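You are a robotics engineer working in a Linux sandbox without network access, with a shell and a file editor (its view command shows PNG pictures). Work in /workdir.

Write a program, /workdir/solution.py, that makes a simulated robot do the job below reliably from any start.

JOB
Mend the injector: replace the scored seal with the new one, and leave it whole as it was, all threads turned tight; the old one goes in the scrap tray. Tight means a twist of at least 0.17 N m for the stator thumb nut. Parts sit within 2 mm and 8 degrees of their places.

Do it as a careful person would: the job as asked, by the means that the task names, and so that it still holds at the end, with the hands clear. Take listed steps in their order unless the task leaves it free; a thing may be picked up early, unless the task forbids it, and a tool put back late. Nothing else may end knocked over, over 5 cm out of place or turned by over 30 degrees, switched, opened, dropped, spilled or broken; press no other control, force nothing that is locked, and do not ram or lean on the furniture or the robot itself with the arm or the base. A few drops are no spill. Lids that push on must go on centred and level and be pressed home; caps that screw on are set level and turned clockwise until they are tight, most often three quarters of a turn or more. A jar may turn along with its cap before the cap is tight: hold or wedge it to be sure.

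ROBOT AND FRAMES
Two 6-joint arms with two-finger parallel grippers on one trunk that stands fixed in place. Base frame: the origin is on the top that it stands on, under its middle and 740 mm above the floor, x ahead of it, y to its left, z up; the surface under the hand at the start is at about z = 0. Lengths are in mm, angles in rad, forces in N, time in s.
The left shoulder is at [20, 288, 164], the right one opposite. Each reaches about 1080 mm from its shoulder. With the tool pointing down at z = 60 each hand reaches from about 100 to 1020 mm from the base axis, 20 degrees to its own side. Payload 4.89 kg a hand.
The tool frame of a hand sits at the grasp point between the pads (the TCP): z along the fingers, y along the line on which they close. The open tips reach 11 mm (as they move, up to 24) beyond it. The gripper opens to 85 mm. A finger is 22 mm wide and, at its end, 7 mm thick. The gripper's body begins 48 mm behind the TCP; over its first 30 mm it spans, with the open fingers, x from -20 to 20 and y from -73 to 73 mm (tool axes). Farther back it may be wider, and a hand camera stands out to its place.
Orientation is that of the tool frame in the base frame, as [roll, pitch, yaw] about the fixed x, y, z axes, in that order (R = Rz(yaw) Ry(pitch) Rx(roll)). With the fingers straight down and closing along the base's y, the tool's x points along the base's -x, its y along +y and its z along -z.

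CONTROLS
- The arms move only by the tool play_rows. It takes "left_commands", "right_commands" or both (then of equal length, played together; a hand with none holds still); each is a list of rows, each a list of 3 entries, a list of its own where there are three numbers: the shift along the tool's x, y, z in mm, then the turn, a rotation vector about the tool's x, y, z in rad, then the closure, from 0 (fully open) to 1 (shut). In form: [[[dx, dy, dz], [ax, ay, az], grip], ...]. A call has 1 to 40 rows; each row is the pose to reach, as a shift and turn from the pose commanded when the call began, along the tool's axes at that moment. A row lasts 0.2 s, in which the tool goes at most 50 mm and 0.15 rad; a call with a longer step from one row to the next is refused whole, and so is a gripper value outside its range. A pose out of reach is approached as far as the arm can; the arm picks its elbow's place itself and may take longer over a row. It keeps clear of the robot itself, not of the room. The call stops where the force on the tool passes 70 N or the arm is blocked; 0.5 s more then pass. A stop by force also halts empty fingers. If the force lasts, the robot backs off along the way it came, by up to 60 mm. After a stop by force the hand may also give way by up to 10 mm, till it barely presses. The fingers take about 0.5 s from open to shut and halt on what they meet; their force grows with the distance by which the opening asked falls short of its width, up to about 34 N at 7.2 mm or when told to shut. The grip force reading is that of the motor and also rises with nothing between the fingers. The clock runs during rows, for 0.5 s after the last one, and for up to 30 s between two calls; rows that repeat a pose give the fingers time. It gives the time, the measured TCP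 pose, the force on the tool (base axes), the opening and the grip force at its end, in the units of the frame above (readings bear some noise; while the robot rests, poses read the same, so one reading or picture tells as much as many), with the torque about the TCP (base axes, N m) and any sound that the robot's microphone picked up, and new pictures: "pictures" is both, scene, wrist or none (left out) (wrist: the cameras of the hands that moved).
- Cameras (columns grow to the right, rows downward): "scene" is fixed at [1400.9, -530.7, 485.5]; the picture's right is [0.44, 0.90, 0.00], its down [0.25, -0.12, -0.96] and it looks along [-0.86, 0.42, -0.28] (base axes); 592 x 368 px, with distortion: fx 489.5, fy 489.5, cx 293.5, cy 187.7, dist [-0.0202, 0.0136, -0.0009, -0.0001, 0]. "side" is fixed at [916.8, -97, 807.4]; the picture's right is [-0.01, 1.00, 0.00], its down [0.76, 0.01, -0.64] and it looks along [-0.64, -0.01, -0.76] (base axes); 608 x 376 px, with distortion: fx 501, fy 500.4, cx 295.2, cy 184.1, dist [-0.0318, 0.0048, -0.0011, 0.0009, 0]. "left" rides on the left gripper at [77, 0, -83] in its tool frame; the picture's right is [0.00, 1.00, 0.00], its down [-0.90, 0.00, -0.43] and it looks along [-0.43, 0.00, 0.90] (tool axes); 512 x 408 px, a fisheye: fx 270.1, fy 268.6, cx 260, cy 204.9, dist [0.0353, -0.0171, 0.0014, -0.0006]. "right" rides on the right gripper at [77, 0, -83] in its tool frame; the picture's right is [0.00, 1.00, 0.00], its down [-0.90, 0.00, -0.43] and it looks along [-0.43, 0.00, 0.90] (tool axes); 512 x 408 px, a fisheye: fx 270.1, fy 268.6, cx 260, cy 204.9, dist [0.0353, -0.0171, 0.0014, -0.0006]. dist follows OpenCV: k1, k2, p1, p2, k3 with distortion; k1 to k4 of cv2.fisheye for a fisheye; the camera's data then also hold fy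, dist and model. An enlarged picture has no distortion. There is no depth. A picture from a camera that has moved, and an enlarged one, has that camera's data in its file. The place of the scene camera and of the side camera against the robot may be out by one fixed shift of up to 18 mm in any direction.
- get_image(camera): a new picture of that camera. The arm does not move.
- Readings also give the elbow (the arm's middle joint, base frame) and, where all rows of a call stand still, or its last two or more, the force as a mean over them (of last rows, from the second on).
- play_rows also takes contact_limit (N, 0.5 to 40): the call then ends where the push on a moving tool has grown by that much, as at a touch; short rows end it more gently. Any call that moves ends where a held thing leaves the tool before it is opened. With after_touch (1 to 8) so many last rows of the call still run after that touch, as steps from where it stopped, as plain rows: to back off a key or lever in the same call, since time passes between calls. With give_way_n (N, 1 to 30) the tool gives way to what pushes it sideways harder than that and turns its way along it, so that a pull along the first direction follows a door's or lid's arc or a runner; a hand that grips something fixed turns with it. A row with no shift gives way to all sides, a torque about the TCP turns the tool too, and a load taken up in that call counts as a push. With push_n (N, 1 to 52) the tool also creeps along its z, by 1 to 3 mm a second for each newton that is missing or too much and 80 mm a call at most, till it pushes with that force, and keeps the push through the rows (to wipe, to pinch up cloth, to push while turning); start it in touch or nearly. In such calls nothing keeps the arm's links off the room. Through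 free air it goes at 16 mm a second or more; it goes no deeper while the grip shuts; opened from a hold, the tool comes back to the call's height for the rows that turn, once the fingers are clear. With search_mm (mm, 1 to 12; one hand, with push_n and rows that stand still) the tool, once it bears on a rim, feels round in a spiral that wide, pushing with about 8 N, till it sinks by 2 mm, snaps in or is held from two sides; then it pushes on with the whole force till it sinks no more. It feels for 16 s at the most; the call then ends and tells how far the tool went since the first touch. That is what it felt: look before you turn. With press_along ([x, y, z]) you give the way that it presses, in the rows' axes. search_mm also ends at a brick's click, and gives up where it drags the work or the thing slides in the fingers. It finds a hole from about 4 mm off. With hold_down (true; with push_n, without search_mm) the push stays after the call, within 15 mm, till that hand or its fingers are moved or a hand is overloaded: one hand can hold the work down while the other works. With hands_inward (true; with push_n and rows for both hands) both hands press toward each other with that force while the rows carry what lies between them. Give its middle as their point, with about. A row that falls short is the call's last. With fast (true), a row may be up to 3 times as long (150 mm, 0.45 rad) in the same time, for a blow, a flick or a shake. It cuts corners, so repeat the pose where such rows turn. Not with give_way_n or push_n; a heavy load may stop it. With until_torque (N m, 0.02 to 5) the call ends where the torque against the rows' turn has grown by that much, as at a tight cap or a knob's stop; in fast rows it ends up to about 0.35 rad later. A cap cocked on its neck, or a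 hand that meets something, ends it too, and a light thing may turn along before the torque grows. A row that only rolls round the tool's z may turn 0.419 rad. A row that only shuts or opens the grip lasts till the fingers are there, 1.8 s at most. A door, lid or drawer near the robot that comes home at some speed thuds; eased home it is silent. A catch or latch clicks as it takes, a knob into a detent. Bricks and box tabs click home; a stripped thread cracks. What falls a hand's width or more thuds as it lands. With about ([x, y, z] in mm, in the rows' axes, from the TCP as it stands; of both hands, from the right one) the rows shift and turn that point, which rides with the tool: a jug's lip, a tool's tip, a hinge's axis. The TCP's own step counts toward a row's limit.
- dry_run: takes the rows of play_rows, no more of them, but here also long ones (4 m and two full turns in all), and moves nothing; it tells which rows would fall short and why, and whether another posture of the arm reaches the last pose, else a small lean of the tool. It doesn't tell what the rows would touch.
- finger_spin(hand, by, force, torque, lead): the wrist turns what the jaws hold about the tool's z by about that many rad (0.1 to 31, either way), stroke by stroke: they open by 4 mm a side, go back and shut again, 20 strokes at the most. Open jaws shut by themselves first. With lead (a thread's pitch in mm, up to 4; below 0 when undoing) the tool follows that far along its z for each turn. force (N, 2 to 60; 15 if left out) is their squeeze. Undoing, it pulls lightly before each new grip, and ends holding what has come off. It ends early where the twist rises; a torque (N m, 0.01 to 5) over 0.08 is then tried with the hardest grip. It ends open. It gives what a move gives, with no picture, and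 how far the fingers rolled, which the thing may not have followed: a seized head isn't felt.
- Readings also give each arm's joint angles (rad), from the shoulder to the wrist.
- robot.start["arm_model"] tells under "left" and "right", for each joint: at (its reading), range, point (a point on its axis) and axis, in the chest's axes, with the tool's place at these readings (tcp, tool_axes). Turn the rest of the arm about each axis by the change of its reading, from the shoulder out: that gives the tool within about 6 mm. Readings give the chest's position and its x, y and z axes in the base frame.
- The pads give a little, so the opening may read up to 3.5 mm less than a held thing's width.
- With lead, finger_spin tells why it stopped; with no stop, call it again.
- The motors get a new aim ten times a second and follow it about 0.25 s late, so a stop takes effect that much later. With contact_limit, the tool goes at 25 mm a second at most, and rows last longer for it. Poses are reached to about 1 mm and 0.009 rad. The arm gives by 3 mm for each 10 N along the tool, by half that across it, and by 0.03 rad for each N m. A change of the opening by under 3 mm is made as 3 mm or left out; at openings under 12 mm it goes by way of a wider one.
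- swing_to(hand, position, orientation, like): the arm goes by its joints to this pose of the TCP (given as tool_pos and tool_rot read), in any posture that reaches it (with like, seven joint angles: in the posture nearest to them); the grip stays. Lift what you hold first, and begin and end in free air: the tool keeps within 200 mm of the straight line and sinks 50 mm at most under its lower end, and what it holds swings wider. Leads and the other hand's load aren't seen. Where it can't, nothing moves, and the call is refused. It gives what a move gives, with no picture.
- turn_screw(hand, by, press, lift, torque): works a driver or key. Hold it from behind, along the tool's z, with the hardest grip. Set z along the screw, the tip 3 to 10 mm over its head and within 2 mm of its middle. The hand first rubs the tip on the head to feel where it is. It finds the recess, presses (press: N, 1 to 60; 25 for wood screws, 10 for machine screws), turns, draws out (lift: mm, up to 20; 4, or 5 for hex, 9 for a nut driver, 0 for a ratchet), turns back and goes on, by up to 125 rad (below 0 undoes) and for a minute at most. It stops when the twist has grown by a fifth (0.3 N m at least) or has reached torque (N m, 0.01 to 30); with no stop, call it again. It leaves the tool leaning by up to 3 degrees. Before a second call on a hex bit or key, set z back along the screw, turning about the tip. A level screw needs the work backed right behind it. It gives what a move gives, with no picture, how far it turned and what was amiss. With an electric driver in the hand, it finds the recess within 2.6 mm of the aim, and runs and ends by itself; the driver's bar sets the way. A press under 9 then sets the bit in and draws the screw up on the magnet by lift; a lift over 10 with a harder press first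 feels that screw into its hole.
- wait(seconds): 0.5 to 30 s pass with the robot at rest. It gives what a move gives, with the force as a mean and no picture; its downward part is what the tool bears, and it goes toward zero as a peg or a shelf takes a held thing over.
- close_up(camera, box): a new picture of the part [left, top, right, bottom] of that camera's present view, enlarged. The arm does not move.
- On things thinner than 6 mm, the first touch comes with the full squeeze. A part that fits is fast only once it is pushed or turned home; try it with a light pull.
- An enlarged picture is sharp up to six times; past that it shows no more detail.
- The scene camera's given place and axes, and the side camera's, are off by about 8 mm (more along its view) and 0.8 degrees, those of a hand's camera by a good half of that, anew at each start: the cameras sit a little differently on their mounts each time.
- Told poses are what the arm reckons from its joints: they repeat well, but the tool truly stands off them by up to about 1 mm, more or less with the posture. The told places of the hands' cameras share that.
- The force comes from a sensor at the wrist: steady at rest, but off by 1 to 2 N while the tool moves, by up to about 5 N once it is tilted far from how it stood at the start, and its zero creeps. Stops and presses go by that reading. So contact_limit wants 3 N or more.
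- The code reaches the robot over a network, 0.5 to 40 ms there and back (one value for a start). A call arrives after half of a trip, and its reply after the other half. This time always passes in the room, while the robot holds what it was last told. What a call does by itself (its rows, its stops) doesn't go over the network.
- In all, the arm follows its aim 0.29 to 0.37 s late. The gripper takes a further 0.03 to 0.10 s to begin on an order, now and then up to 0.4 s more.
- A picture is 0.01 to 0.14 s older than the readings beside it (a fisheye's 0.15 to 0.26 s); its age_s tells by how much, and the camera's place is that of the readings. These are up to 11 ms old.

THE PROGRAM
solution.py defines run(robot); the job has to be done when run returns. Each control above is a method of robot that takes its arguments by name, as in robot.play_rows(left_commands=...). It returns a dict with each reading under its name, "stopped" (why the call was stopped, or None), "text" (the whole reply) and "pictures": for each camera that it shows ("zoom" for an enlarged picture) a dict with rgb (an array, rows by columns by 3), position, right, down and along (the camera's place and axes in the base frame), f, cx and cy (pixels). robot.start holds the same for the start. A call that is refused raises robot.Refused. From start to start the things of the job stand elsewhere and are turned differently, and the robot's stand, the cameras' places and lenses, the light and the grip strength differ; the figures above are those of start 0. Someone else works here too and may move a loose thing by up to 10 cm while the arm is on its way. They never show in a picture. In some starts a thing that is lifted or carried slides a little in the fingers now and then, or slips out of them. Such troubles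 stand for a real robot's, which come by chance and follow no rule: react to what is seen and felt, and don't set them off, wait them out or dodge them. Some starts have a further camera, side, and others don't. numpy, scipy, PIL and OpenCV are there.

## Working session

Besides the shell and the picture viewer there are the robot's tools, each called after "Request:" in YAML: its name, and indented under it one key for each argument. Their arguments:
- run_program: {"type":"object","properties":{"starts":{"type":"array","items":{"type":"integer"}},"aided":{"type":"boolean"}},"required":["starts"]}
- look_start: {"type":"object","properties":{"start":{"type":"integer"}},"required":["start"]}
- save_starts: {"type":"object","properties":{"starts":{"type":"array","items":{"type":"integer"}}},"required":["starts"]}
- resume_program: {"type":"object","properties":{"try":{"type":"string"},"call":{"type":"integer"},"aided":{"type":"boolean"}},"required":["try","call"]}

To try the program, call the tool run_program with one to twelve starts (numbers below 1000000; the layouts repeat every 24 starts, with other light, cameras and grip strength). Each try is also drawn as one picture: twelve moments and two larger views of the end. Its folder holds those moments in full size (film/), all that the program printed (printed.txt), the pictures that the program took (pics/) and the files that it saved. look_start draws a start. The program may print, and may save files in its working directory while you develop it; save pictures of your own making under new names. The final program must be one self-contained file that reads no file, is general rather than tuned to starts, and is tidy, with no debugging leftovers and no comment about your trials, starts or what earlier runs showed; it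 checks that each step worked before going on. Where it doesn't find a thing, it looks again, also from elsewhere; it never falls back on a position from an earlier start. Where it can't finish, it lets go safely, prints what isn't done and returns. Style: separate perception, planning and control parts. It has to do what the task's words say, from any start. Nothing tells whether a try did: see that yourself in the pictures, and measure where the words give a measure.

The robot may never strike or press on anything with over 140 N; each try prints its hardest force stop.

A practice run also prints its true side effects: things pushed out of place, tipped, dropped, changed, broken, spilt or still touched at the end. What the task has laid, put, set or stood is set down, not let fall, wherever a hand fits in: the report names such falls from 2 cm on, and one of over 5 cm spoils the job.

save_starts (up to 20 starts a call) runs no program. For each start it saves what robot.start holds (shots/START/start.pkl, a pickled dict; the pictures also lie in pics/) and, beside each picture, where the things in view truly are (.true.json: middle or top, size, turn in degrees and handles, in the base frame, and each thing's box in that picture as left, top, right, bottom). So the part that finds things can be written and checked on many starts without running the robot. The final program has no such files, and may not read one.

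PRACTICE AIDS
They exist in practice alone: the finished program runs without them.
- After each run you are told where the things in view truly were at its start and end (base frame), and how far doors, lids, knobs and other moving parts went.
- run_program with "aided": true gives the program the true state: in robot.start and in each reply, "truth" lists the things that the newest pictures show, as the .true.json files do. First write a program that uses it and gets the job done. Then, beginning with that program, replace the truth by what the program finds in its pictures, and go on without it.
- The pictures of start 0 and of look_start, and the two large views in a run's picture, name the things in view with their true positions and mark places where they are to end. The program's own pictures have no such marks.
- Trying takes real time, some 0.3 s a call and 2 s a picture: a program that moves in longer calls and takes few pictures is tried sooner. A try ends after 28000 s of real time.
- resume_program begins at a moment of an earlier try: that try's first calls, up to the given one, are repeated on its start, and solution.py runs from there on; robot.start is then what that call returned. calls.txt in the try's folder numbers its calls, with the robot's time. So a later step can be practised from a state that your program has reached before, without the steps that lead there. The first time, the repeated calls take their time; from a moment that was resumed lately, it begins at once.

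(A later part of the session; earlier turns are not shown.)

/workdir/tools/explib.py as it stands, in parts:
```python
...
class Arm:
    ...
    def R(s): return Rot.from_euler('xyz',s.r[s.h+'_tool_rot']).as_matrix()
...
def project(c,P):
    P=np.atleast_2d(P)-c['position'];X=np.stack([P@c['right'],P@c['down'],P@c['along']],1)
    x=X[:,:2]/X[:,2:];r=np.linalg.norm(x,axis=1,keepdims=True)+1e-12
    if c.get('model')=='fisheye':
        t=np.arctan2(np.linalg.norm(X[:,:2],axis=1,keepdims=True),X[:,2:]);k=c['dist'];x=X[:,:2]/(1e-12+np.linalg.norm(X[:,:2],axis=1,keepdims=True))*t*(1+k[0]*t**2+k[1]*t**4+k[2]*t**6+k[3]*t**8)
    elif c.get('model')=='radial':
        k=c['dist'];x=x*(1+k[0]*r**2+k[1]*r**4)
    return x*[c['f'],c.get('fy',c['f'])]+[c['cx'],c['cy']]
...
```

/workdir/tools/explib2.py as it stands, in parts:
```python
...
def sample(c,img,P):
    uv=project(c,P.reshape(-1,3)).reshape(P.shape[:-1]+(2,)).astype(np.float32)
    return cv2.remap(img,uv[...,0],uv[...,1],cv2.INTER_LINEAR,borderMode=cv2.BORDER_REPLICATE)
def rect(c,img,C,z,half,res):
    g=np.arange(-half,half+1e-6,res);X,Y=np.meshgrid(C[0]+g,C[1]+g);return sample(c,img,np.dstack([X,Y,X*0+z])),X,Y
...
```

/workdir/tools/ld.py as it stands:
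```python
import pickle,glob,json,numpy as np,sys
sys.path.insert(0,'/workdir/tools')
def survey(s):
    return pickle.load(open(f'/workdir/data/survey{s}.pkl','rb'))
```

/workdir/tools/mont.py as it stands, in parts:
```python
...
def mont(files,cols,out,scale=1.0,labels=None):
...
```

View /workdir/view/sv0.png

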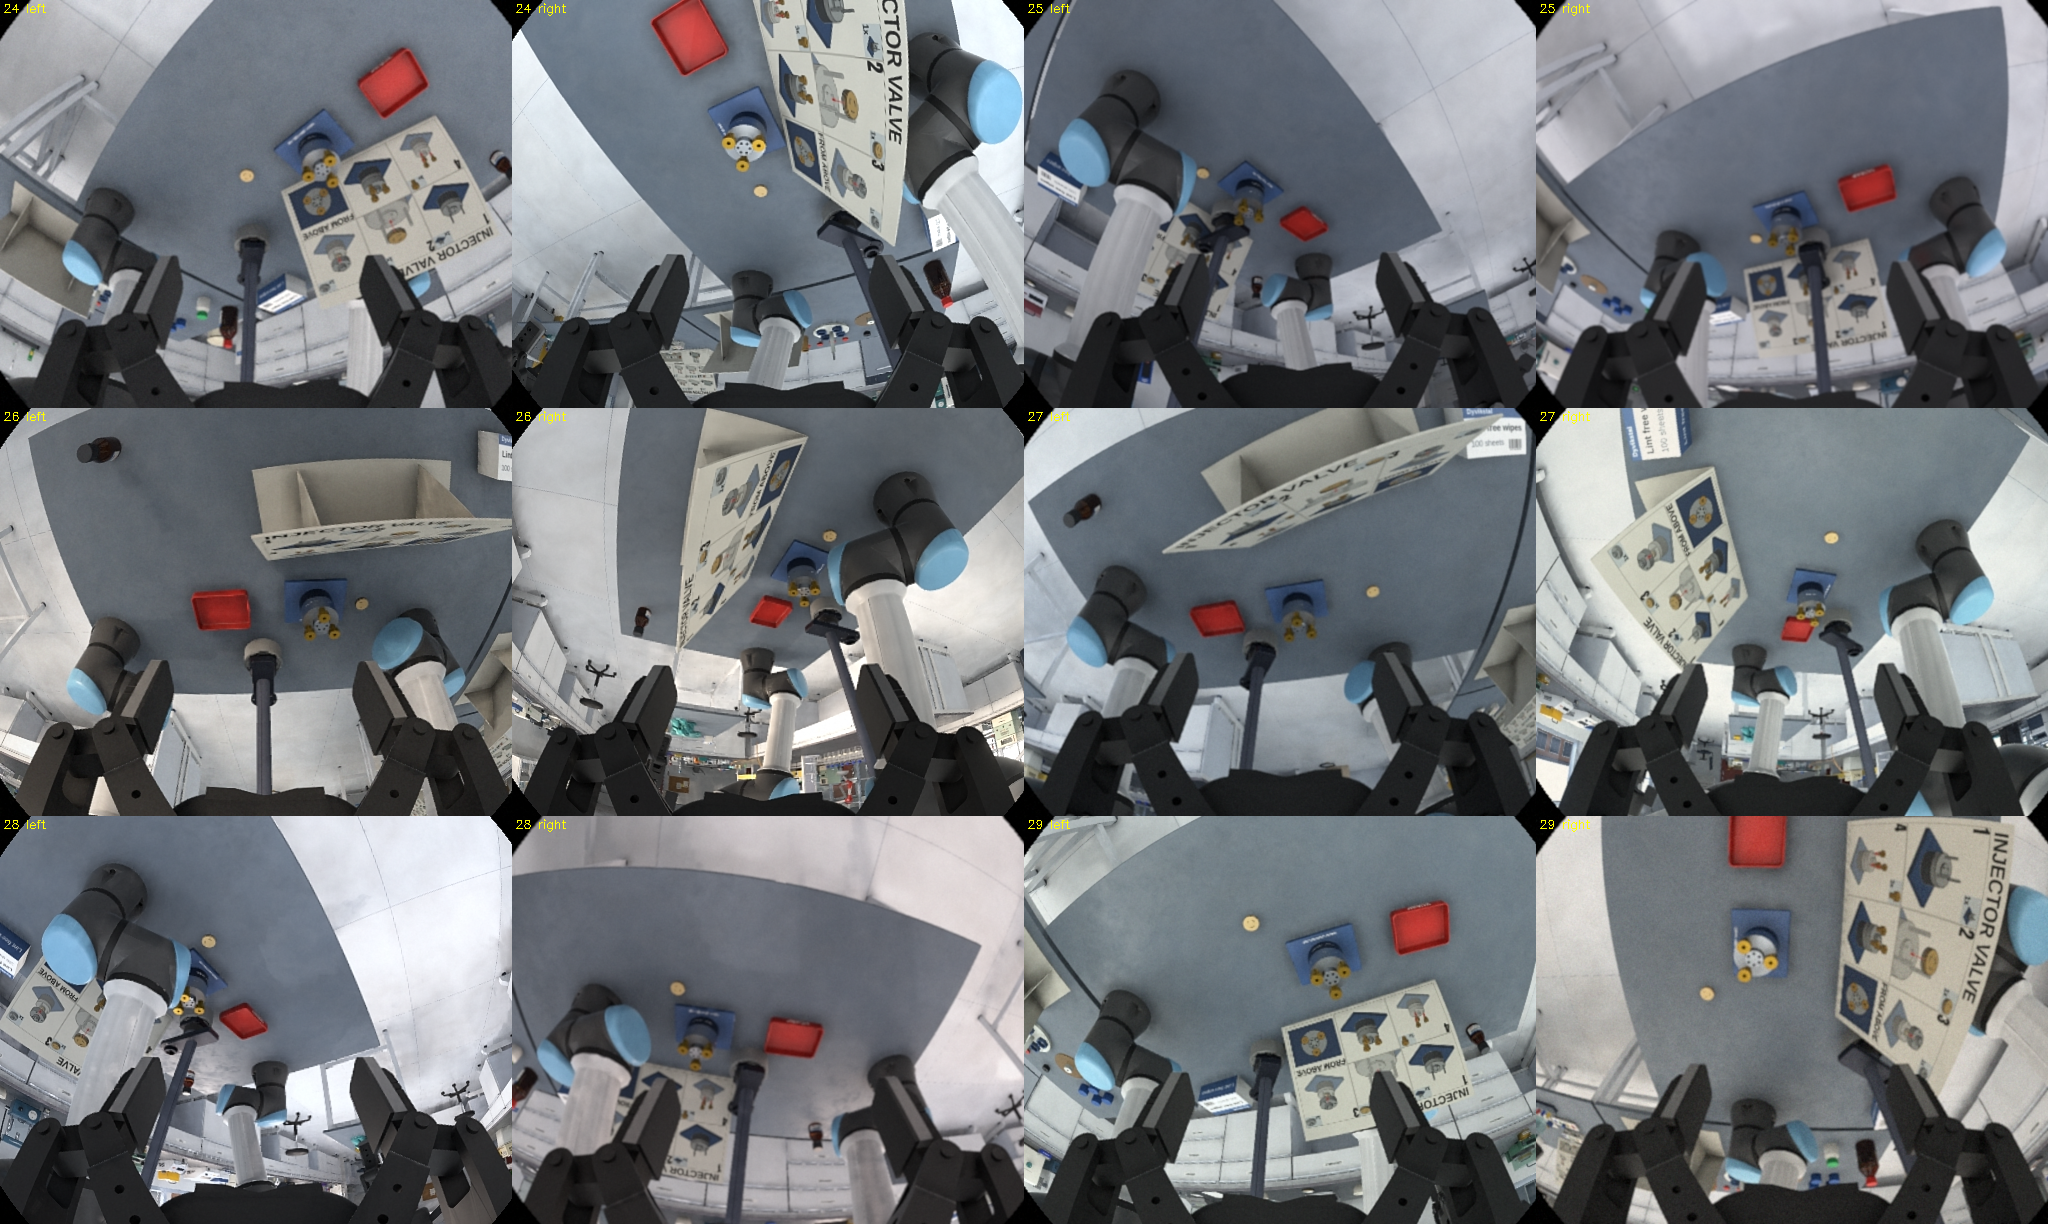

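View /workdir/view/sv1.png

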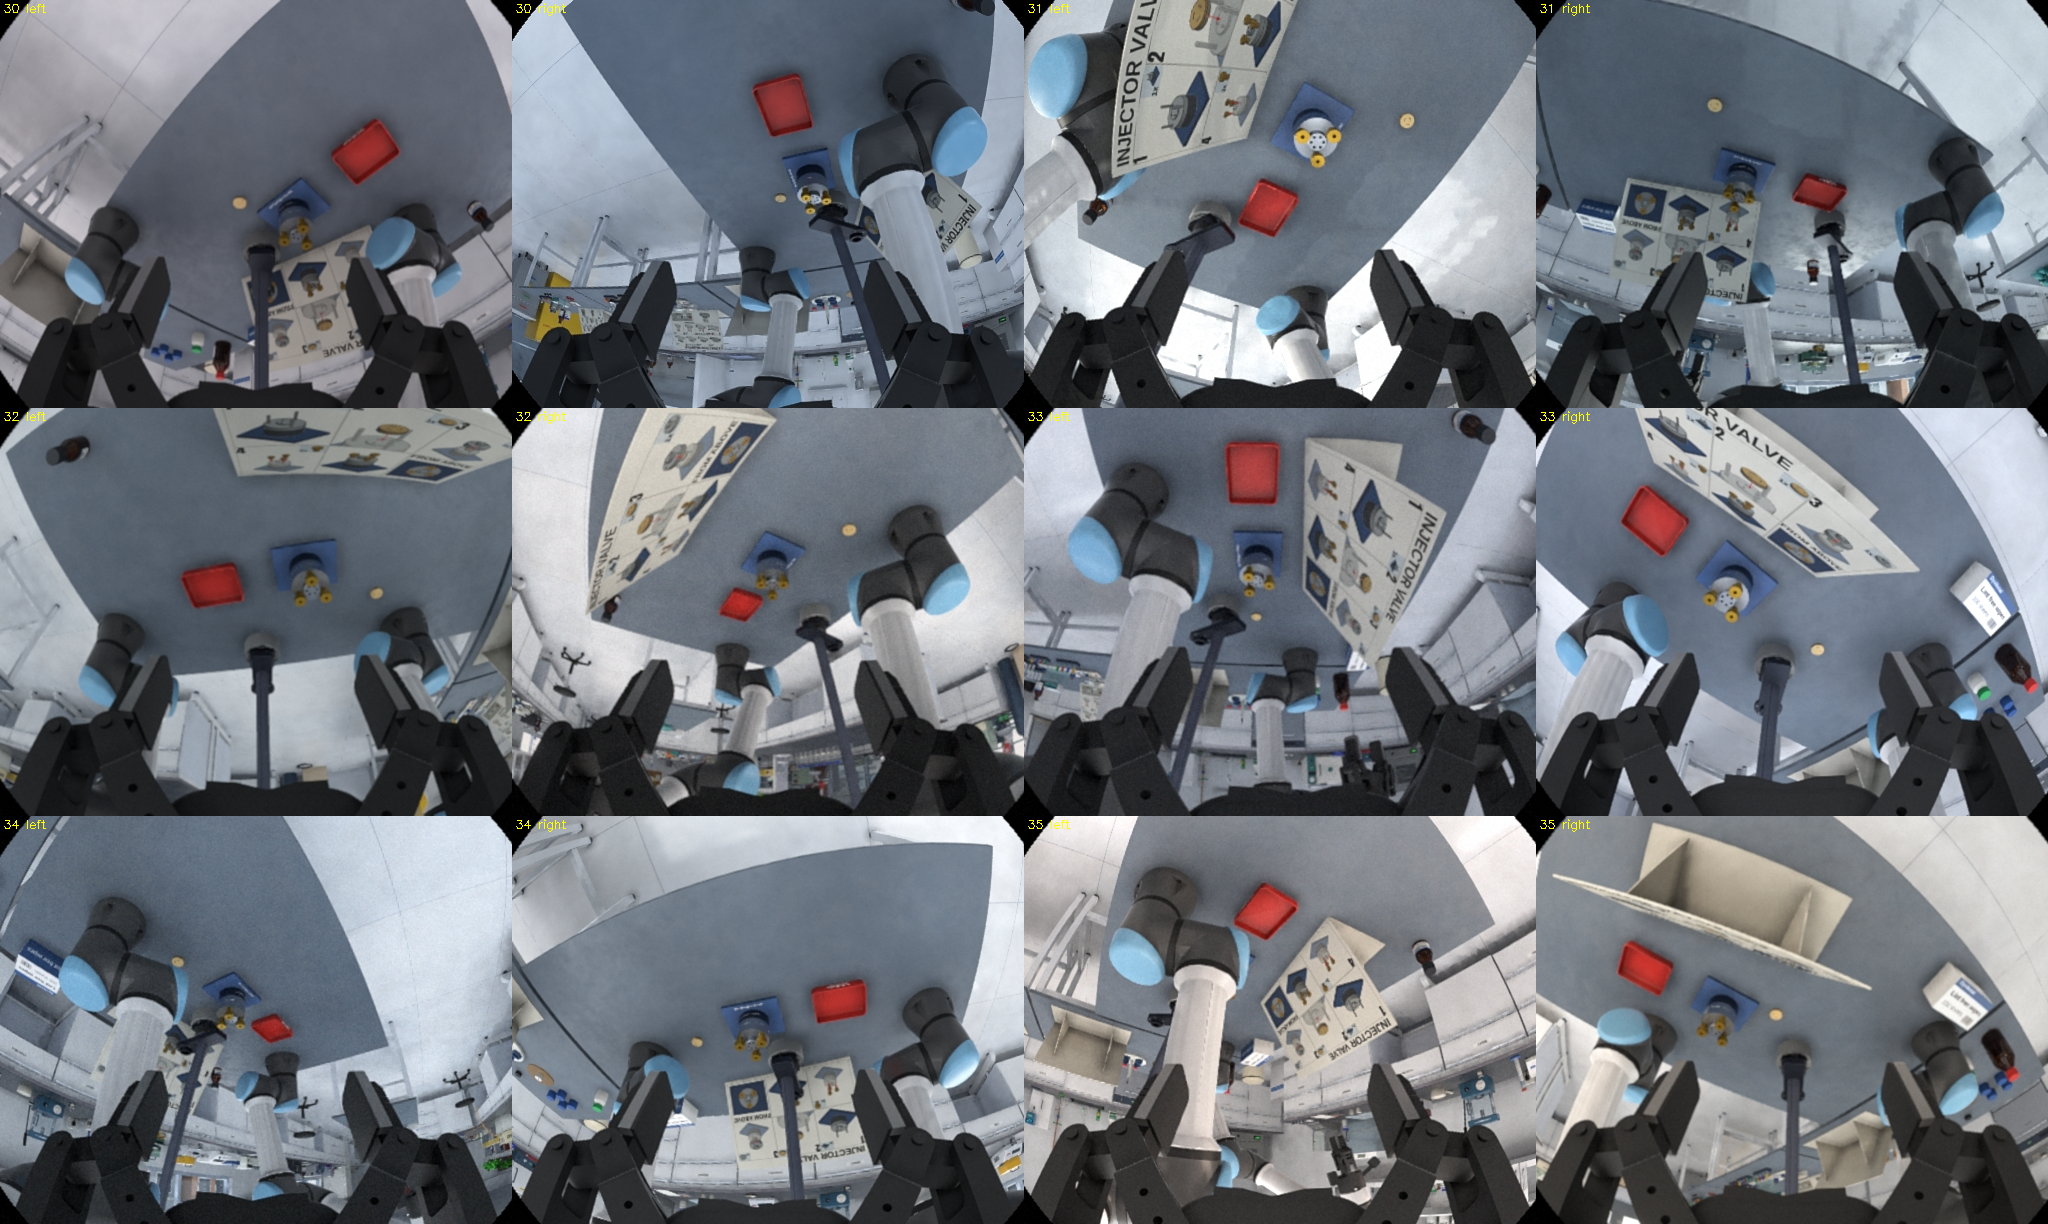

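View /workdir/view/sv2.png

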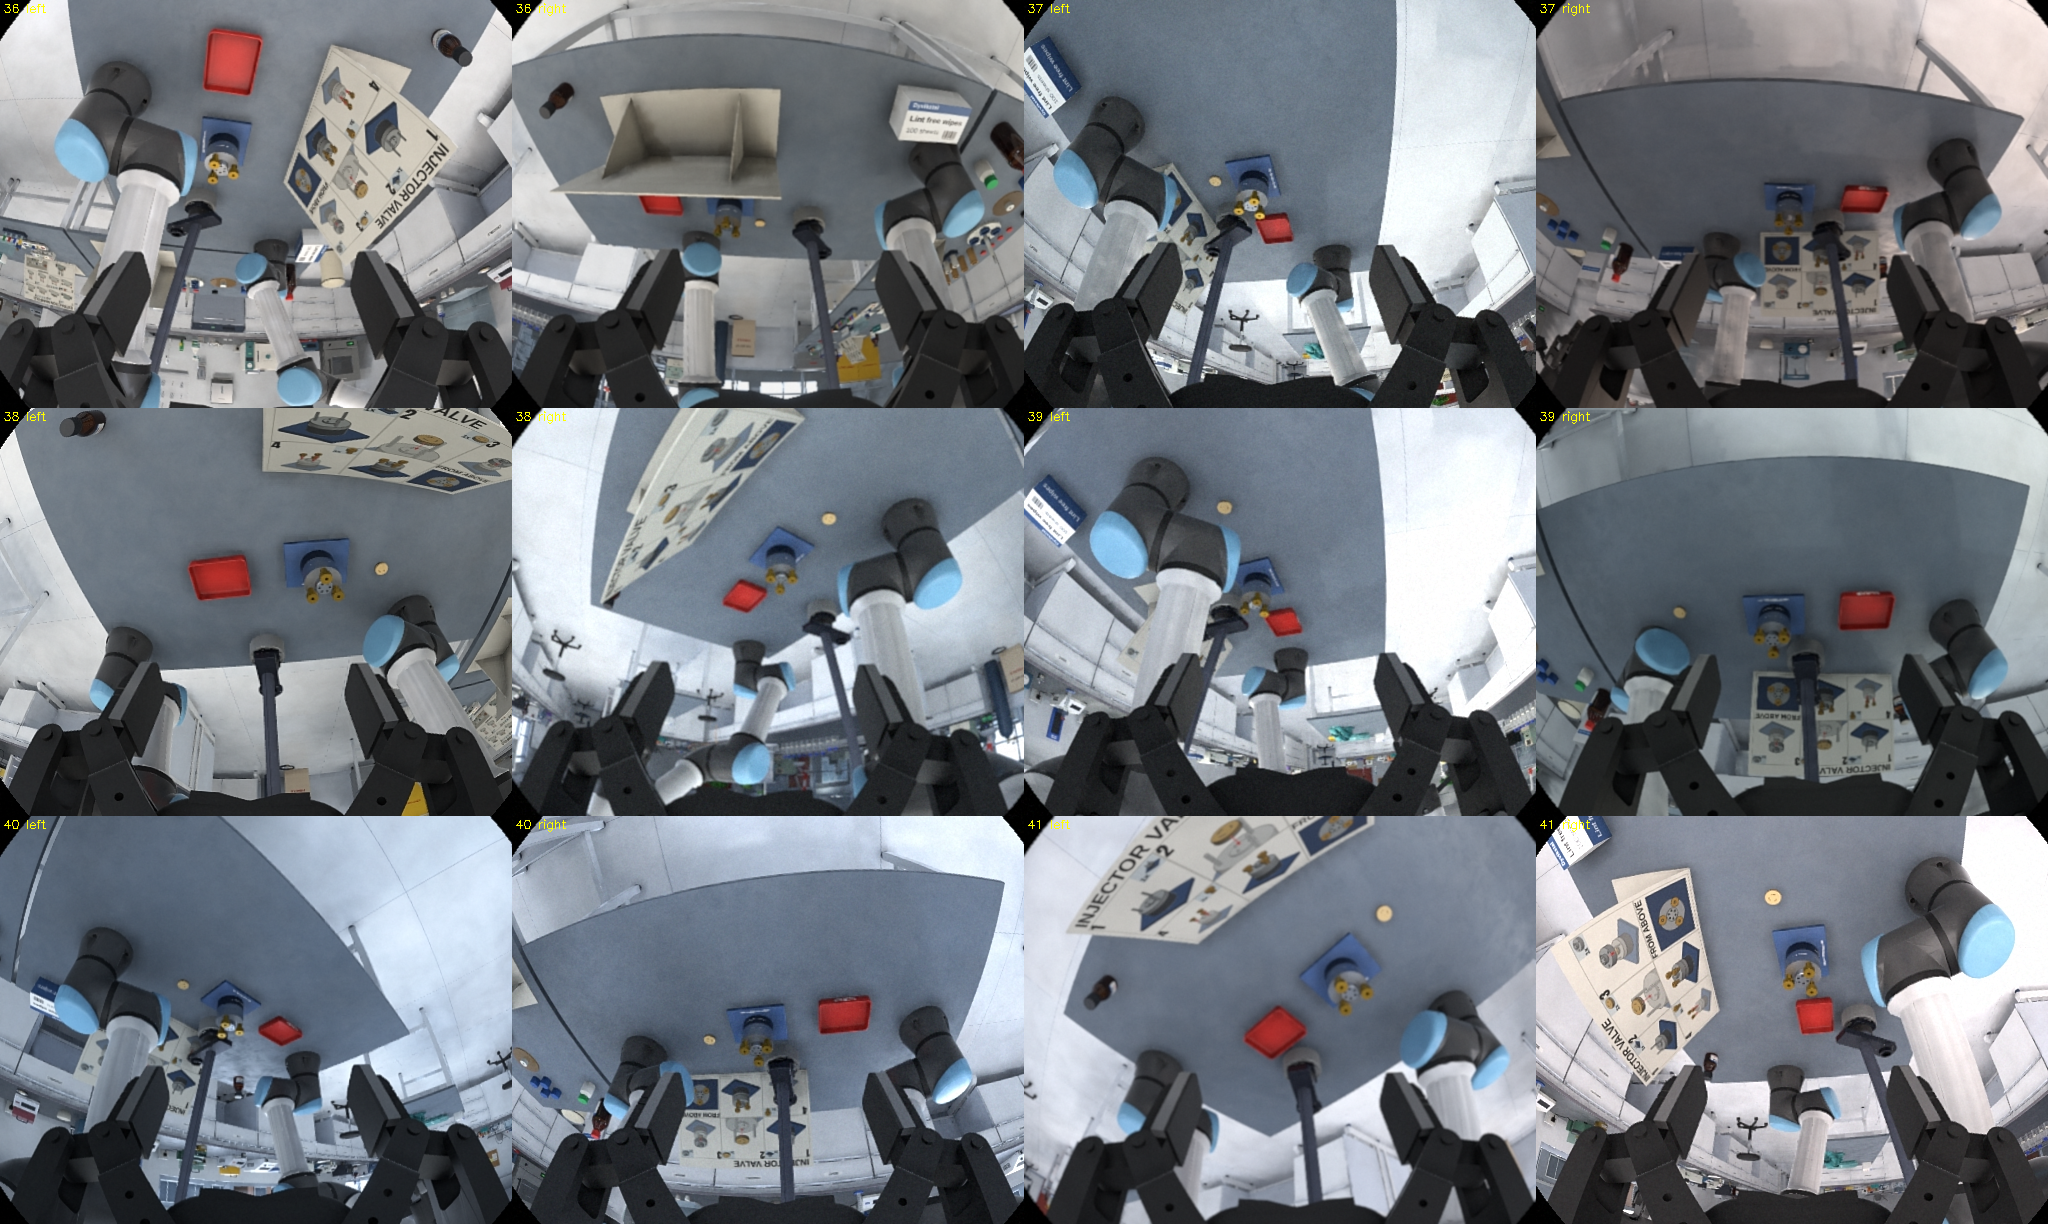

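```bash
cd /workdir && python3 - <<'E'
import sys;sys.path.insert(0,'tools')
from ld import *
for s in range(24):
    T={}
    for f in sorted(glob.glob(f'shots/{s}/**/*.true.json',recursive=True)):
        d=json.load(open(f)); d=d['things'] if isinstance(d,dict) else d
        for t in d:
            T.setdefault(t['name'],{})[tuple(np.round(t.get('centre',t.get('top'))[:2]).astype(int).tolist())]=round(t.get('yaw',0))
    p,t,r,st=survey(s+24)
    print(s,'seal',T.get('new seal'),'st',T.get('valve stator'),'tray',T.get('scrap'),'leaf',T.get('leaflet'),'|',np.round(t['new seal']['centre'][:2]),np.round(t['valve stator']['centre'][:2]))
E
```

```text
0 seal {(217, 36): 21} st {(317, -105): 142} tray {(497, -231): 142} leaf {(242, -275): 131} | [217.  36.] [ 317. -105.]
1 seal {(46, 156): 132} st {(119, 44): 98} tray {(160, -172): 98} leaf None | [ 46. 156.] [119.  44.]
2 seal {(156, -247): 120} st {(168, -128): -89} tray {(154, 92): -89} leaf {(397, -215): -83} | [ 156. -247.] [ 168. -128.]
3 seal {(275, -210): -161} st {(177, -44): -58} tray {(52, 137): -58} leaf {(506, 39): -43} | [ 275. -210.] [177. -44.]
4 seal {(178, 211): -123} st {(85, 135): 96} tray {(118, -82): 96} leaf None | [178. 211.] [ 85. 135.]
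5 seal {(375, 110): -176} st {(339, -60): 123} tray {(468, -238): 123} leaf {(151, -244): 127} | [375. 110.] [339. -60.]
6 seal {(146, 50): 63} st {(124, -80): 134} tray {(284, -232): 134} leaf None | [146.  50.] [124. -80.]
7 seal {(507, 19): 104} st {(317, 94): 34} tray {(141, -38): 34} leaf {(279, 345): 42} | [507.  19.] [317.  94.]
8 seal {(187, -298): -11} st {(268, -105): -80} tray {(222, 110): -80} leaf {(576, -173): -89} | [ 187. -298.] [ 268. -105.]
9 seal {(54, -96): -16} st {(198, 124): -121} tray {(303, 318): -121} leaf {(419, 103): -116} | [ 54. -96.] [198. 124.]
10 seal {(97, 236): 91} st {(143, 52): 90} tray {(153, -168): 90} leaf None | [ 97. 236.] [143.  52.]
11 seal {(145, 48): 121} st {(174, 180): -124} tray {(290, 367): -124} leaf {(443, 125): -114} | [145.  48.] [174. 180.]
12 seal {(52, 154): 98} st {(189, 170): -127} tray {(313, 352): -127} leaf None | [ 52. 154.] [189. 170.]
13 seal {(75, 120): -106} st {(156, 50): 56} tray {(41, -138): 56} leaf None | [ 75. 120.] [156.  50.]
14 seal {(234, -304): -135} st {(265, -145): -91} tray {(259, 76): -91} leaf {(548, -273): -98} | [ 234. -304.] [ 265. -145.]
15 seal {(171, 306): -156} st {(138, 63): 86} tray {(132, -157): 86} leaf None | [171. 306.] [138.  63.]
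16 seal {(97, 190): -131} st {(136, 45): 89} tray {(144, -175): 89} leaf None | [ 97. 190.] [136.  45.]
17 seal {(359, -243): 135} st {(245, -137): -58} tray {(119, 44): -58} leaf {(551, -17): -68} | [ 359. -243.] [ 245. -137.]
18 seal {(210, 168): 124} st {(156, 20): 80} tray {(129, -198): 80} leaf None | [210. 168.] [156.  20.]
19 seal {(8, 194): 31} st {(164, 184): -123} tray {(275, 374): -123} leaf {(445, 89): -137} | [  8. 194.] [164. 184.]
20 seal {(397, -155): -135} st {(279, -123): -84} tray {(246, 95): -84} leaf {(617, 7): -88} | [ 397. -155.] [ 279. -122.]
21 seal {(260, -291): 0} st {(267, -130): -85} tray {(237, 88): -85} leaf {(547, -219): -99} | [ 260. -291.] [ 267. -130.]
22 seal {(47, 171): -163} st {(137, 17): 103} tray {(195, -196): 103} leaf None | [ 47. 171.] [137.  17.]
23 seal {(81, -124): -112} st {(221, -124): -59} tray {(98, 59): -59} leaf {(409, -58): -63} | [  81. -124.] [ 221. -124.]
```

```bash
cd /workdir && cat > /tmp/a.py <<'E'
import sys;sys.path.insert(0,'tools')
from ld import *;from mont import mont
exec(open('tools/explib.py').read());exec(open('tools/explib2.py').read())
ims=[];lab=[]
for s,c in((26,'left'),(26,'right'),(27,'right'),(35,'right'),(33,'left'),(29,'left')):
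    p,t,r,st=survey(s)
    L=[x for x in st['truth'] if x['name']=='leaflet'][0];print(L)
    a=np.radians(L['yaw']);R=Rot.from_euler('z',a).as_matrix();C=np.array(L['centre'])*[1,1,0]
    im=cv2.resize(p[c]['rgb'][...,::-1],None,fx=2,fy=2,interpolation=cv2.INTER_CUBIC)
    def poly(P,col):
        P=np.array(P,float);Q=np.concatenate([np.linspace(P[i],P[(i+1)%len(P)],20) for i in range(len(P))])
        cv2.polylines(im,[np.int32(project(p[c],Q@R.T+C)*2+.5)],True,col,1)
    poly([[-210,-96,0],[210,-96,0],[210,55,265],[-210,55,265]],(0,0,255))
    poly([[-210,-96,0],[210,-96,0],[210,96,0],[-210,96,0]],(0,255,0))
    ims.append(im[:620]);lab.append(f'{s} {c}')
mont(ims,2,'view/a.png',.9,lab)
E
python3 /tmp/a.py
```

```text
{'name': 'leaflet', 'centre': [397.0, -215.0, 133.0], 'size': [420.0, 193.0, 265.0], 'yaw': -83.0, 'tilt': 0, 'foot_top_z': [0.0, 265.0]}
{'name': 'leaflet', 'centre': [397.0, -215.0, 133.0], 'size': [420.0, 193.0, 265.0], 'yaw': -83.0, 'tilt': 0, 'foot_top_z': [0.0, 265.0]}
{'name': 'leaflet', 'centre': [506.0, 39.0, 133.0], 'size': [420.0, 193.0, 265.0], 'yaw': -43.0, 'tilt': 0, 'foot_top_z': [0.0, 265.0]}
{'name': 'leaflet', 'centre': [443.0, 125.0, 133.0], 'size': [420.0, 193.0, 265.0], 'yaw': -114.0, 'tilt': 0, 'foot_top_z': [0.0, 265.0]}
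{'name': 'leaflet', 'centre': [419.0, 103.0, 133.0], 'size': [420.0, 193.0, 265.0], 'yaw': -116.0, 'tilt': 0, 'foot_top_z': [0.0, 265.0]}
{'name': 'leaflet', 'centre': [151.0, -244.0, 133.0], 'size': [420.0, 193.0, 265.0], 'yaw': 127.0, 'tilt': 0, 'foot_top_z': [0.0, 265.0]}
```

View /workdir/view/a.png

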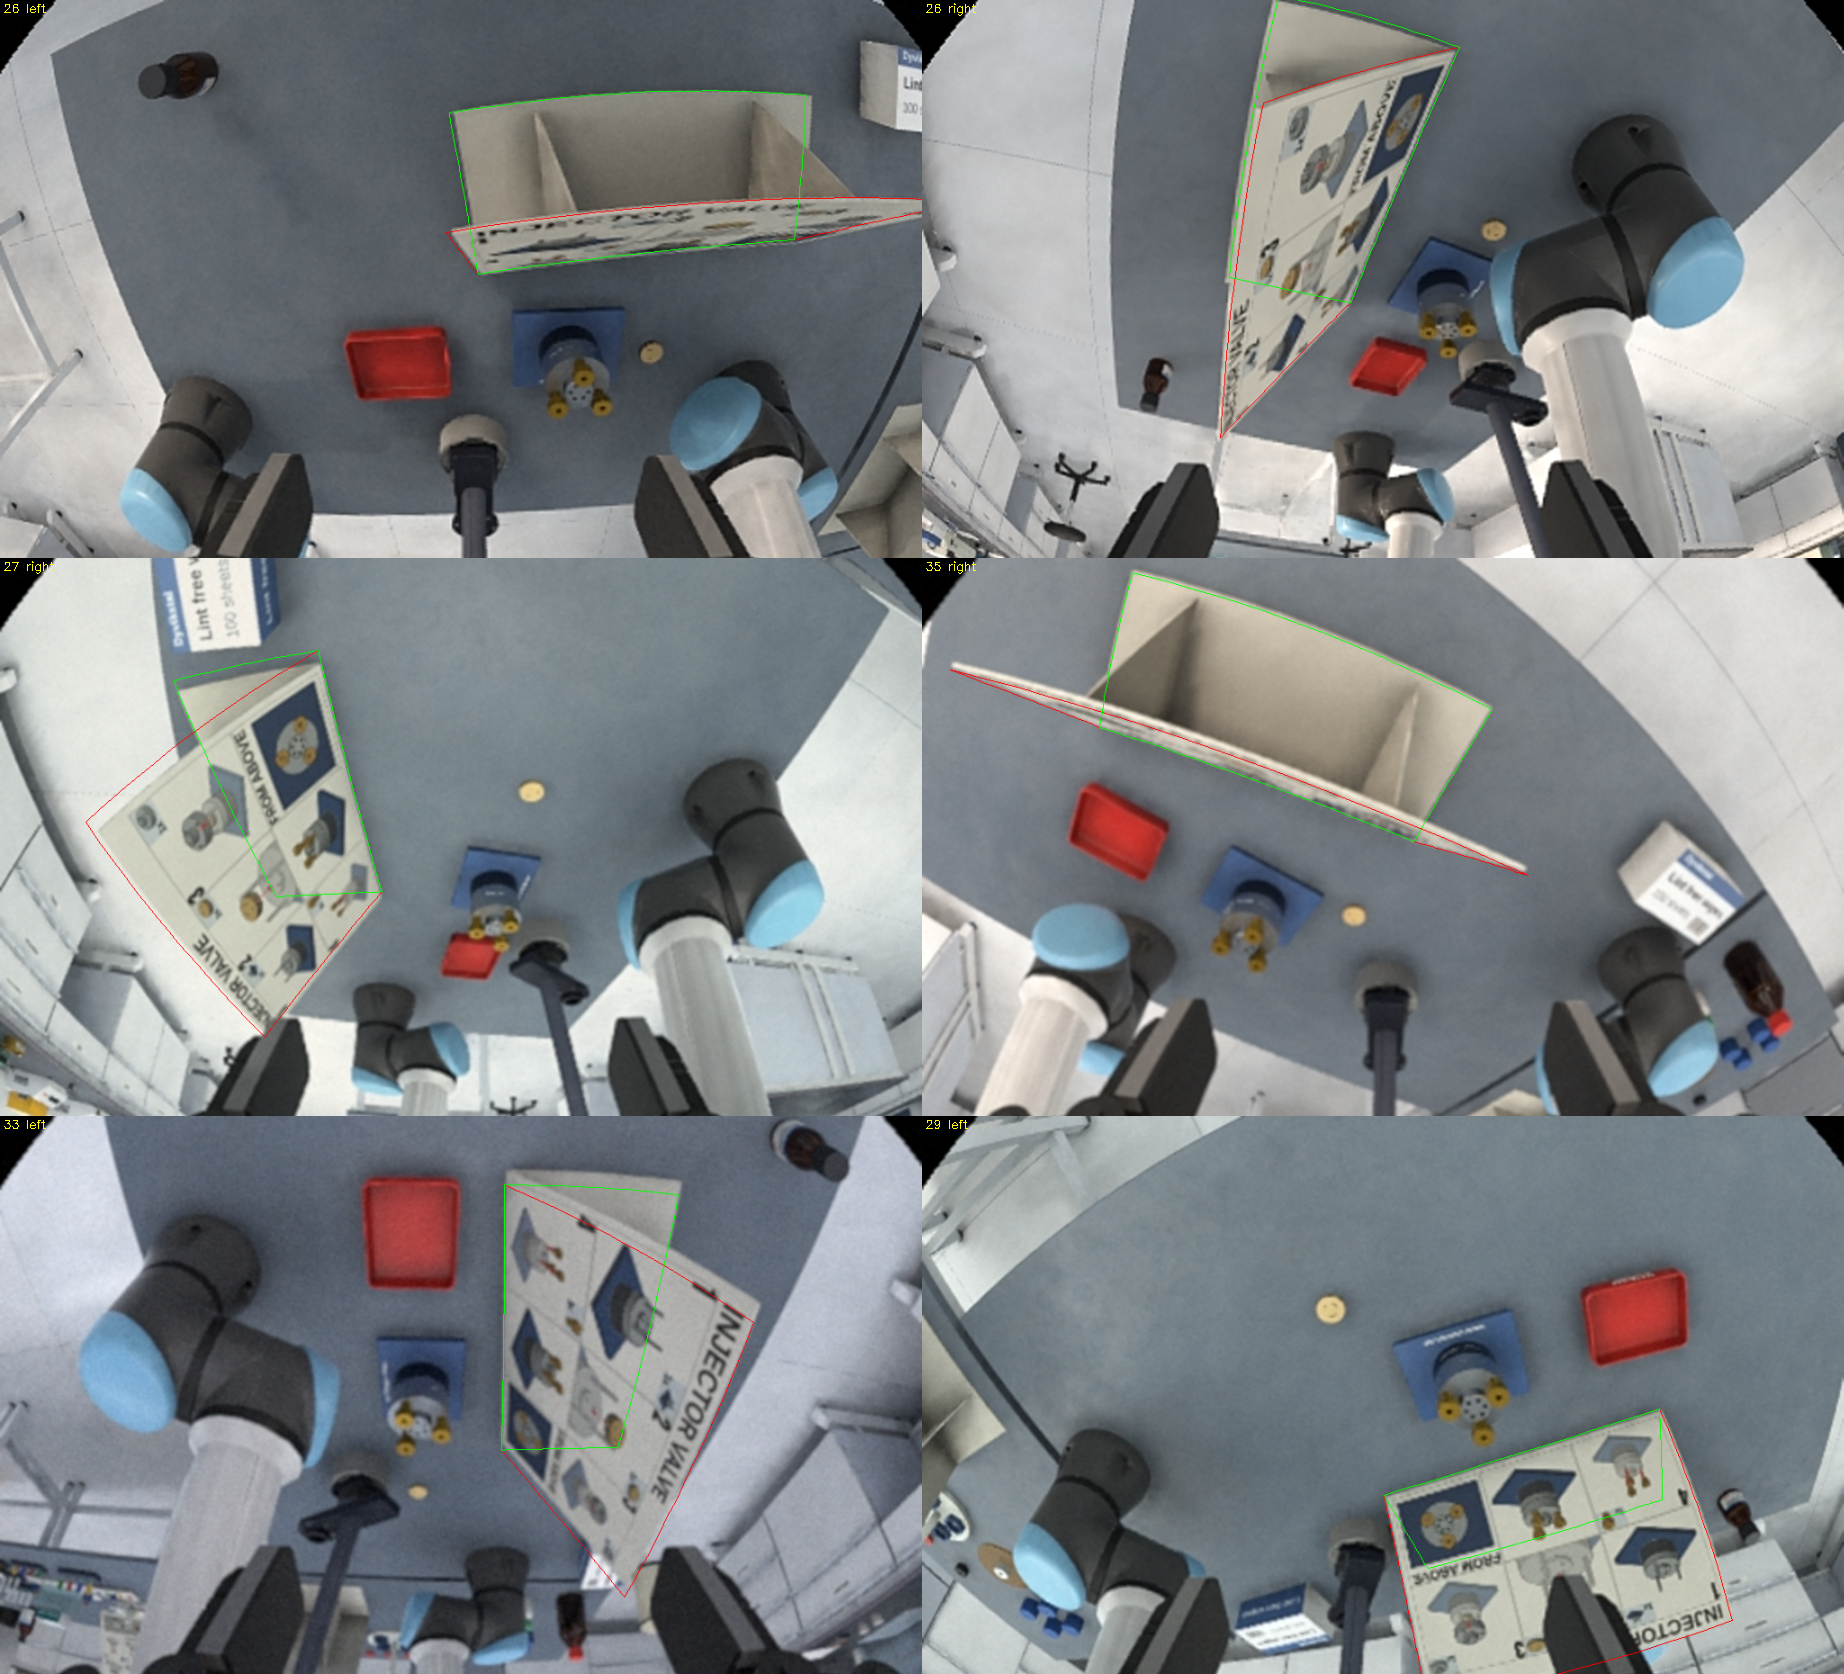

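```bash
cd /workdir && cat > /tmp/a.py <<'E'
import sys;sys.path.insert(0,'tools')
from ld import *;from mont import mont
exec(open('tools/explib.py').read());exec(open('tools/explib2.py').read())
ims=[];lab=[]
for s in range(24,48):
  p,t,r,st=survey(s)
  for c in('left','right'):
    L=np.log(cv2.GaussianBlur(p[c]['rgb'].astype(np.float32),(0,0),.8)+6)
    F=np.dstack([L[...,0]-L[...,2],L[...,0]-L[...,1],L.mean(2)])
    tb=np.median(rect(p[c],F,[230,0],0,250,10)[0].reshape(-1,3),0);F=F-tb
    at=lambda P:np.median(sample(p[c],F,np.array(P,float).reshape(1,-1,3))[0],0)
    S=t['valve stator'];a=np.radians(S['yaw']);R=Rot.from_euler('z',a).as_matrix();C=np.array(S['centre'])*[1,1,0]
    sl=rect(p[c],F,t['new seal']['centre'],9,25,2)[0].reshape(-1,3);sl=np.median(sl[np.argsort(-sl[:,0])[:80]],0)
    nu=rect(p[c],F,C,114,55,2)[0].reshape(-1,3);nu=np.median(nu[np.argsort(-nu[:,0]+nu[:,1])[:200]],0)
    print(s,c[0],'tab',tb,'seal',sl,'nut',nu,'tray',at(t['scrap']['top']),'jig',at(np.array([[x,y,10] for x in(-58,58) for y in(-40,-20,0,20,40)])@R.T+C))
    if s in(25,33,36,37,39,43):
        ims.append(cv2.applyColorMap(np.uint8(np.clip(F[...,0]*200+100,0,255)),cv2.COLORMAP_TURBO));lab.append(f'{s} {c}')
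mont(ims,4,'view/a.png',1,lab)
E
python3 /tmp/a.py
```

```text
24 l tab [-0.15 -0.07  4.76] seal [0.62 0.22 0.41] nut [ 1.28  0.31 -0.28] tray [ 1.18  1.06 -0.09] jig [-0.37 -0.14 -0.18]
24 r tab [-0.19 -0.1   4.81] seal [0.59 0.21 0.43] nut [1.24 0.29 0.01] tray [ 1.15  1.02 -0.07] jig [-0.28 -0.1  -0.03]
25 l tab [-0.21 -0.09  4.55] seal [0.65 0.23 0.38] nut [ 1.23  0.3  -0.53] tray [ 1.63  1.42 -0.5 ] jig [-0.37 -0.15 -0.31]
25 r tab [-0.18 -0.06  4.69] seal [0.61 0.21 0.36] nut [ 1.21  0.29 -0.55] tray [ 1.5   1.33 -0.4 ] jig [-0.44 -0.18 -0.3 ]
26 l tab [-0.12 -0.06  4.55] seal [0.59 0.2  0.14] nut [ 1.27  0.28 -0.46] tray [ 1.44  1.27 -0.36] jig [-0.44 -0.18 -0.29]
26 r tab [ 0.01 -0.    4.7 ] seal [0.51 0.16 0.15] nut [ 1.23  0.25 -0.65] tray [ 1.42  1.29 -0.48] jig [-0.48 -0.2  -0.34]
27 l tab [-0.2  -0.11  4.56] seal [0.65 0.23 0.48] nut [ 1.25  0.29 -0.54] tray [ 1.51  1.34 -0.38] jig [-0.45 -0.19 -0.21]
27 r tab [-0.14 -0.09  4.84] seal [0.59 0.2  0.44] nut [ 1.14  0.28 -0.37] tray [ 1.23  1.1  -0.24] jig [-0.39 -0.15 -0.24]
28 l tab [-0.18 -0.08  4.77] seal [0.59 0.2  0.3 ] nut [ 1.2   0.29 -0.26] tray [ 1.36  1.19 -0.44] jig [-0.27 -0.1  -0.23]
28 r tab [-0.12 -0.03  4.68] seal [0.61 0.2  0.25] nut [ 1.27  0.3  -0.49] tray [ 1.19  1.05 -0.22] jig [-0.4  -0.15 -0.38]
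29 l tab [-0.16 -0.1   4.76] seal [0.6  0.21 0.46] nut [ 1.29  0.3  -0.37] tray [ 1.38  1.23 -0.24] jig [-0.44 -0.18 -0.18]
29 r tab [-0.07 -0.04  4.79] seal [0.55 0.19 0.41] nut [1.19 0.26 0.03] tray [ 1.18  1.03 -0.19] jig [-0.33 -0.12 -0.13]
30 l tab [-0.16 -0.05  4.58] seal [0.62 0.22 0.42] nut [ 1.28  0.3  -0.56] tray [ 1.29  1.16 -0.23] jig [-0.4  -0.15 -0.3 ]
30 r tab [-0.29 -0.14  4.65] seal [0.59 0.21 0.34] nut [ 1.24  0.3  -0.42] tray [ 1.22  1.08 -0.21] jig [-0.38 -0.15 -0.23]
31 l tab [-0.19 -0.09  4.79] seal [0.62 0.22 0.36] nut [1.25 0.29 0.12] tray [ 1.24  1.12 -0.27] jig [-0.3  -0.1  -0.14]
31 r tab [-0.24 -0.13  4.63] seal [0.59 0.2  0.32] nut [ 1.21  0.29 -0.59] tray [ 1.26  1.13 -0.33] jig [-0.38 -0.15 -0.23]
32 l tab [-0.22 -0.11  4.51] seal [0.66 0.23 0.44] nut [ 1.26  0.3  -0.25] tray [ 1.5   1.33 -0.3 ] jig [-0.43 -0.17 -0.16]
32 r tab [-0.16 -0.07  4.68] seal [0.66 0.23 0.4 ] nut [ 1.25  0.29 -0.45] tray [ 1.56  1.37 -0.35] jig [-0.4  -0.16 -0.15]
33 l tab [-0.2  -0.08  4.66] seal [0.38 0.14 0.31] nut [ 1.15  0.27 -0.16] tray [ 1.12  0.99 -0.08] jig [-0.12 -0.04 -0.22]
33 r tab [-0.22 -0.09  4.87] seal [0.56 0.2  0.41] nut [ 1.23  0.28 -0.19] tray [ 1.32  1.18 -0.31] jig [-0.36 -0.14 -0.17]
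34 l tab [-0.26 -0.13  4.67] seal [0.65 0.23 0.28] nut [ 1.13  0.29 -0.47] tray [ 1.57  1.37 -0.4 ] jig [-0.4  -0.14 -0.24]
34 r tab [-0.2  -0.1   4.74] seal [0.62 0.22 0.28] nut [ 1.26  0.3  -0.51] tray [ 1.47  1.31 -0.33] jig [-0.42 -0.17 -0.27]
35 l tab [0.05 0.03 4.97] seal [0.04 0.02 0.44] nut [0.04 0.02 0.44] tray [ 0.99  0.94 -0.26] jig [0.01 0.01 0.32]
35 r tab [-0.1  -0.05  4.8 ] seal [0.61 0.21 0.4 ] nut [ 1.26  0.29 -0.54] tray [ 1.45  1.27 -0.32] jig [-0.46 -0.19 -0.2 ]
36 l tab [-0.11 -0.05  4.82] seal [ 0.13  0.07 -0.25] nut [ 1.26  0.29 -0.25] tray [ 1.1   0.99 -0.08] jig [-0.32 -0.12 -0.15]
36 r tab [-0.09 -0.05  4.65] seal [0.56 0.2  0.39] nut [ 1.09  0.25 -0.63] tray [ 1.48  1.31 -0.35] jig [-0.42 -0.18 -0.24]
37 l tab [-0.21 -0.11  4.8 ] seal [0.59 0.21 0.33] nut [ 1.25  0.29 -0.23] tray [ 1.15  1.02 -0.12] jig [-0.31 -0.1  -0.23]
37 r tab [-0.1  -0.03  4.46] seal [ 1.27  0.3  -0.62] nut [ 1.25  0.3  -0.61] tray [ 1.22  1.05 -0.04] jig [-0.44 -0.18 -0.26]
38 l tab [-0.17 -0.09  4.66] seal [0.67 0.23 0.42] nut [ 1.26  0.29 -0.43] tray [ 1.53  1.35 -0.3 ] jig [-0.42 -0.17 -0.19]
38 r tab [-0.23 -0.12  4.81] seal [0.63 0.23 0.41] nut [ 1.2   0.29 -0.38] tray [ 1.38  1.22 -0.22] jig [-0.39 -0.14 -0.17]
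39 l tab [-0.22 -0.1   4.82] seal [0.61 0.22 0.23] nut [ 1.18  0.28 -0.45] tray [ 1.53  1.34 -0.5 ] jig [-0.36 -0.16 -0.31]
39 r tab [-0.22 -0.12  4.51] seal [0.64 0.23 0.26] nut [ 1.3   0.31 -0.49] tray [ 1.35  1.18 -0.28] jig [-0.43 -0.18 -0.31]
40 l tab [-0.3  -0.15  4.68] seal [0.64 0.23 0.23] nut [ 1.05  0.27 -0.65] tray [ 1.29  1.17 -0.23] jig [-0.35 -0.14 -0.22]
40 r tab [-0.27 -0.12  4.73] seal [0.65 0.23 0.31] nut [ 1.24  0.29 -0.6 ] tray [ 1.41  1.28 -0.32] jig [-0.46 -0.19 -0.24]
41 l tab [-0.21 -0.09  4.71] seal [0.61 0.22 0.55] nut [ 1.23  0.29 -0.29] tray [ 1.48  1.31 -0.36] jig [-0.41 -0.16 -0.06]
41 r tab [-0.13 -0.04  4.86] seal [0.58 0.18 0.48] nut [ 1.23  0.29 -0.42] tray [ 1.41  1.24 -0.31] jig [-0.35 -0.14 -0.12]
42 l tab [-0.11 -0.04  4.71] seal [0.64 0.22 0.43] nut [ 1.2   0.29 -0.55] tray [ 1.64  1.42 -0.5 ] jig [-0.36 -0.14 -0.23]
42 r tab [-0.19 -0.09  4.71] seal [0.63 0.22 0.43] nut [ 1.26  0.3  -0.61] tray [ 1.55  1.36 -0.43] jig [-0.48 -0.19 -0.26]
43 l tab [-0.14 -0.07  4.71] seal [ 0.17  0.08 -0.91] nut [ 1.03  0.29 -0.43] tray [ 1.11  0.98 -0.05] jig [-0.25 -0.14 -0.16]
43 r tab [-0.14 -0.07  4.84] seal [0.62 0.21 0.4 ] nut [ 1.24  0.29 -0.35] tray [ 1.29  1.16 -0.23] jig [-0.43 -0.17 -0.19]
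44 l tab [-0.18 -0.07  4.58] seal [0.62 0.22 0.54] nut [ 1.28  0.3  -0.35] tray [ 1.4   1.23 -0.2 ] jig [-0.3  -0.11 -0.1 ]
44 r tab [-0.3  -0.17  4.62] seal [0.61 0.22 0.51] nut [ 1.27  0.3  -0.29] tray [ 1.37  1.22 -0.23] jig [-0.34 -0.13 -0.09]
45 l tab [-0.26 -0.1   4.69] seal [0.64 0.23 0.43] nut [ 1.27  0.3  -0.42] tray [ 1.53  1.34 -0.33] jig [-0.42 -0.17 -0.11]
45 r tab [-0.24 -0.1   4.75] seal [0.64 0.23 0.49] nut [ 1.25  0.29 -0.42] tray [ 1.51  1.35 -0.32] jig [-0.4  -0.15 -0.15]
46 l tab [-0.25 -0.13  4.7 ] seal [0.64 0.22 0.32] nut [ 1.25  0.29 -0.53] tray [ 1.51  1.32 -0.37] jig [-0.43 -0.17 -0.25]
46 r tab [-0.15 -0.08  4.87] seal [0.59 0.21 0.35] nut [ 1.25  0.29 -0.55] tray [ 1.44  1.27 -0.36] jig [-0.43 -0.17 -0.19]
47 l tab [-0.08 -0.03  4.75] seal [0.59 0.2  0.38] nut [ 1.21  0.27 -0.06] tray [ 1.27  1.16 -0.24] jig [-0.38 -0.15 -0.11]
47 r tab [-0.01  0.01  4.82] seal [0.49 0.15 0.37] nut [ 1.11  0.24 -0.22] tray [ 1.26  1.17 -0.28] jig [-0.3  -0.12 -0.1 ]
```

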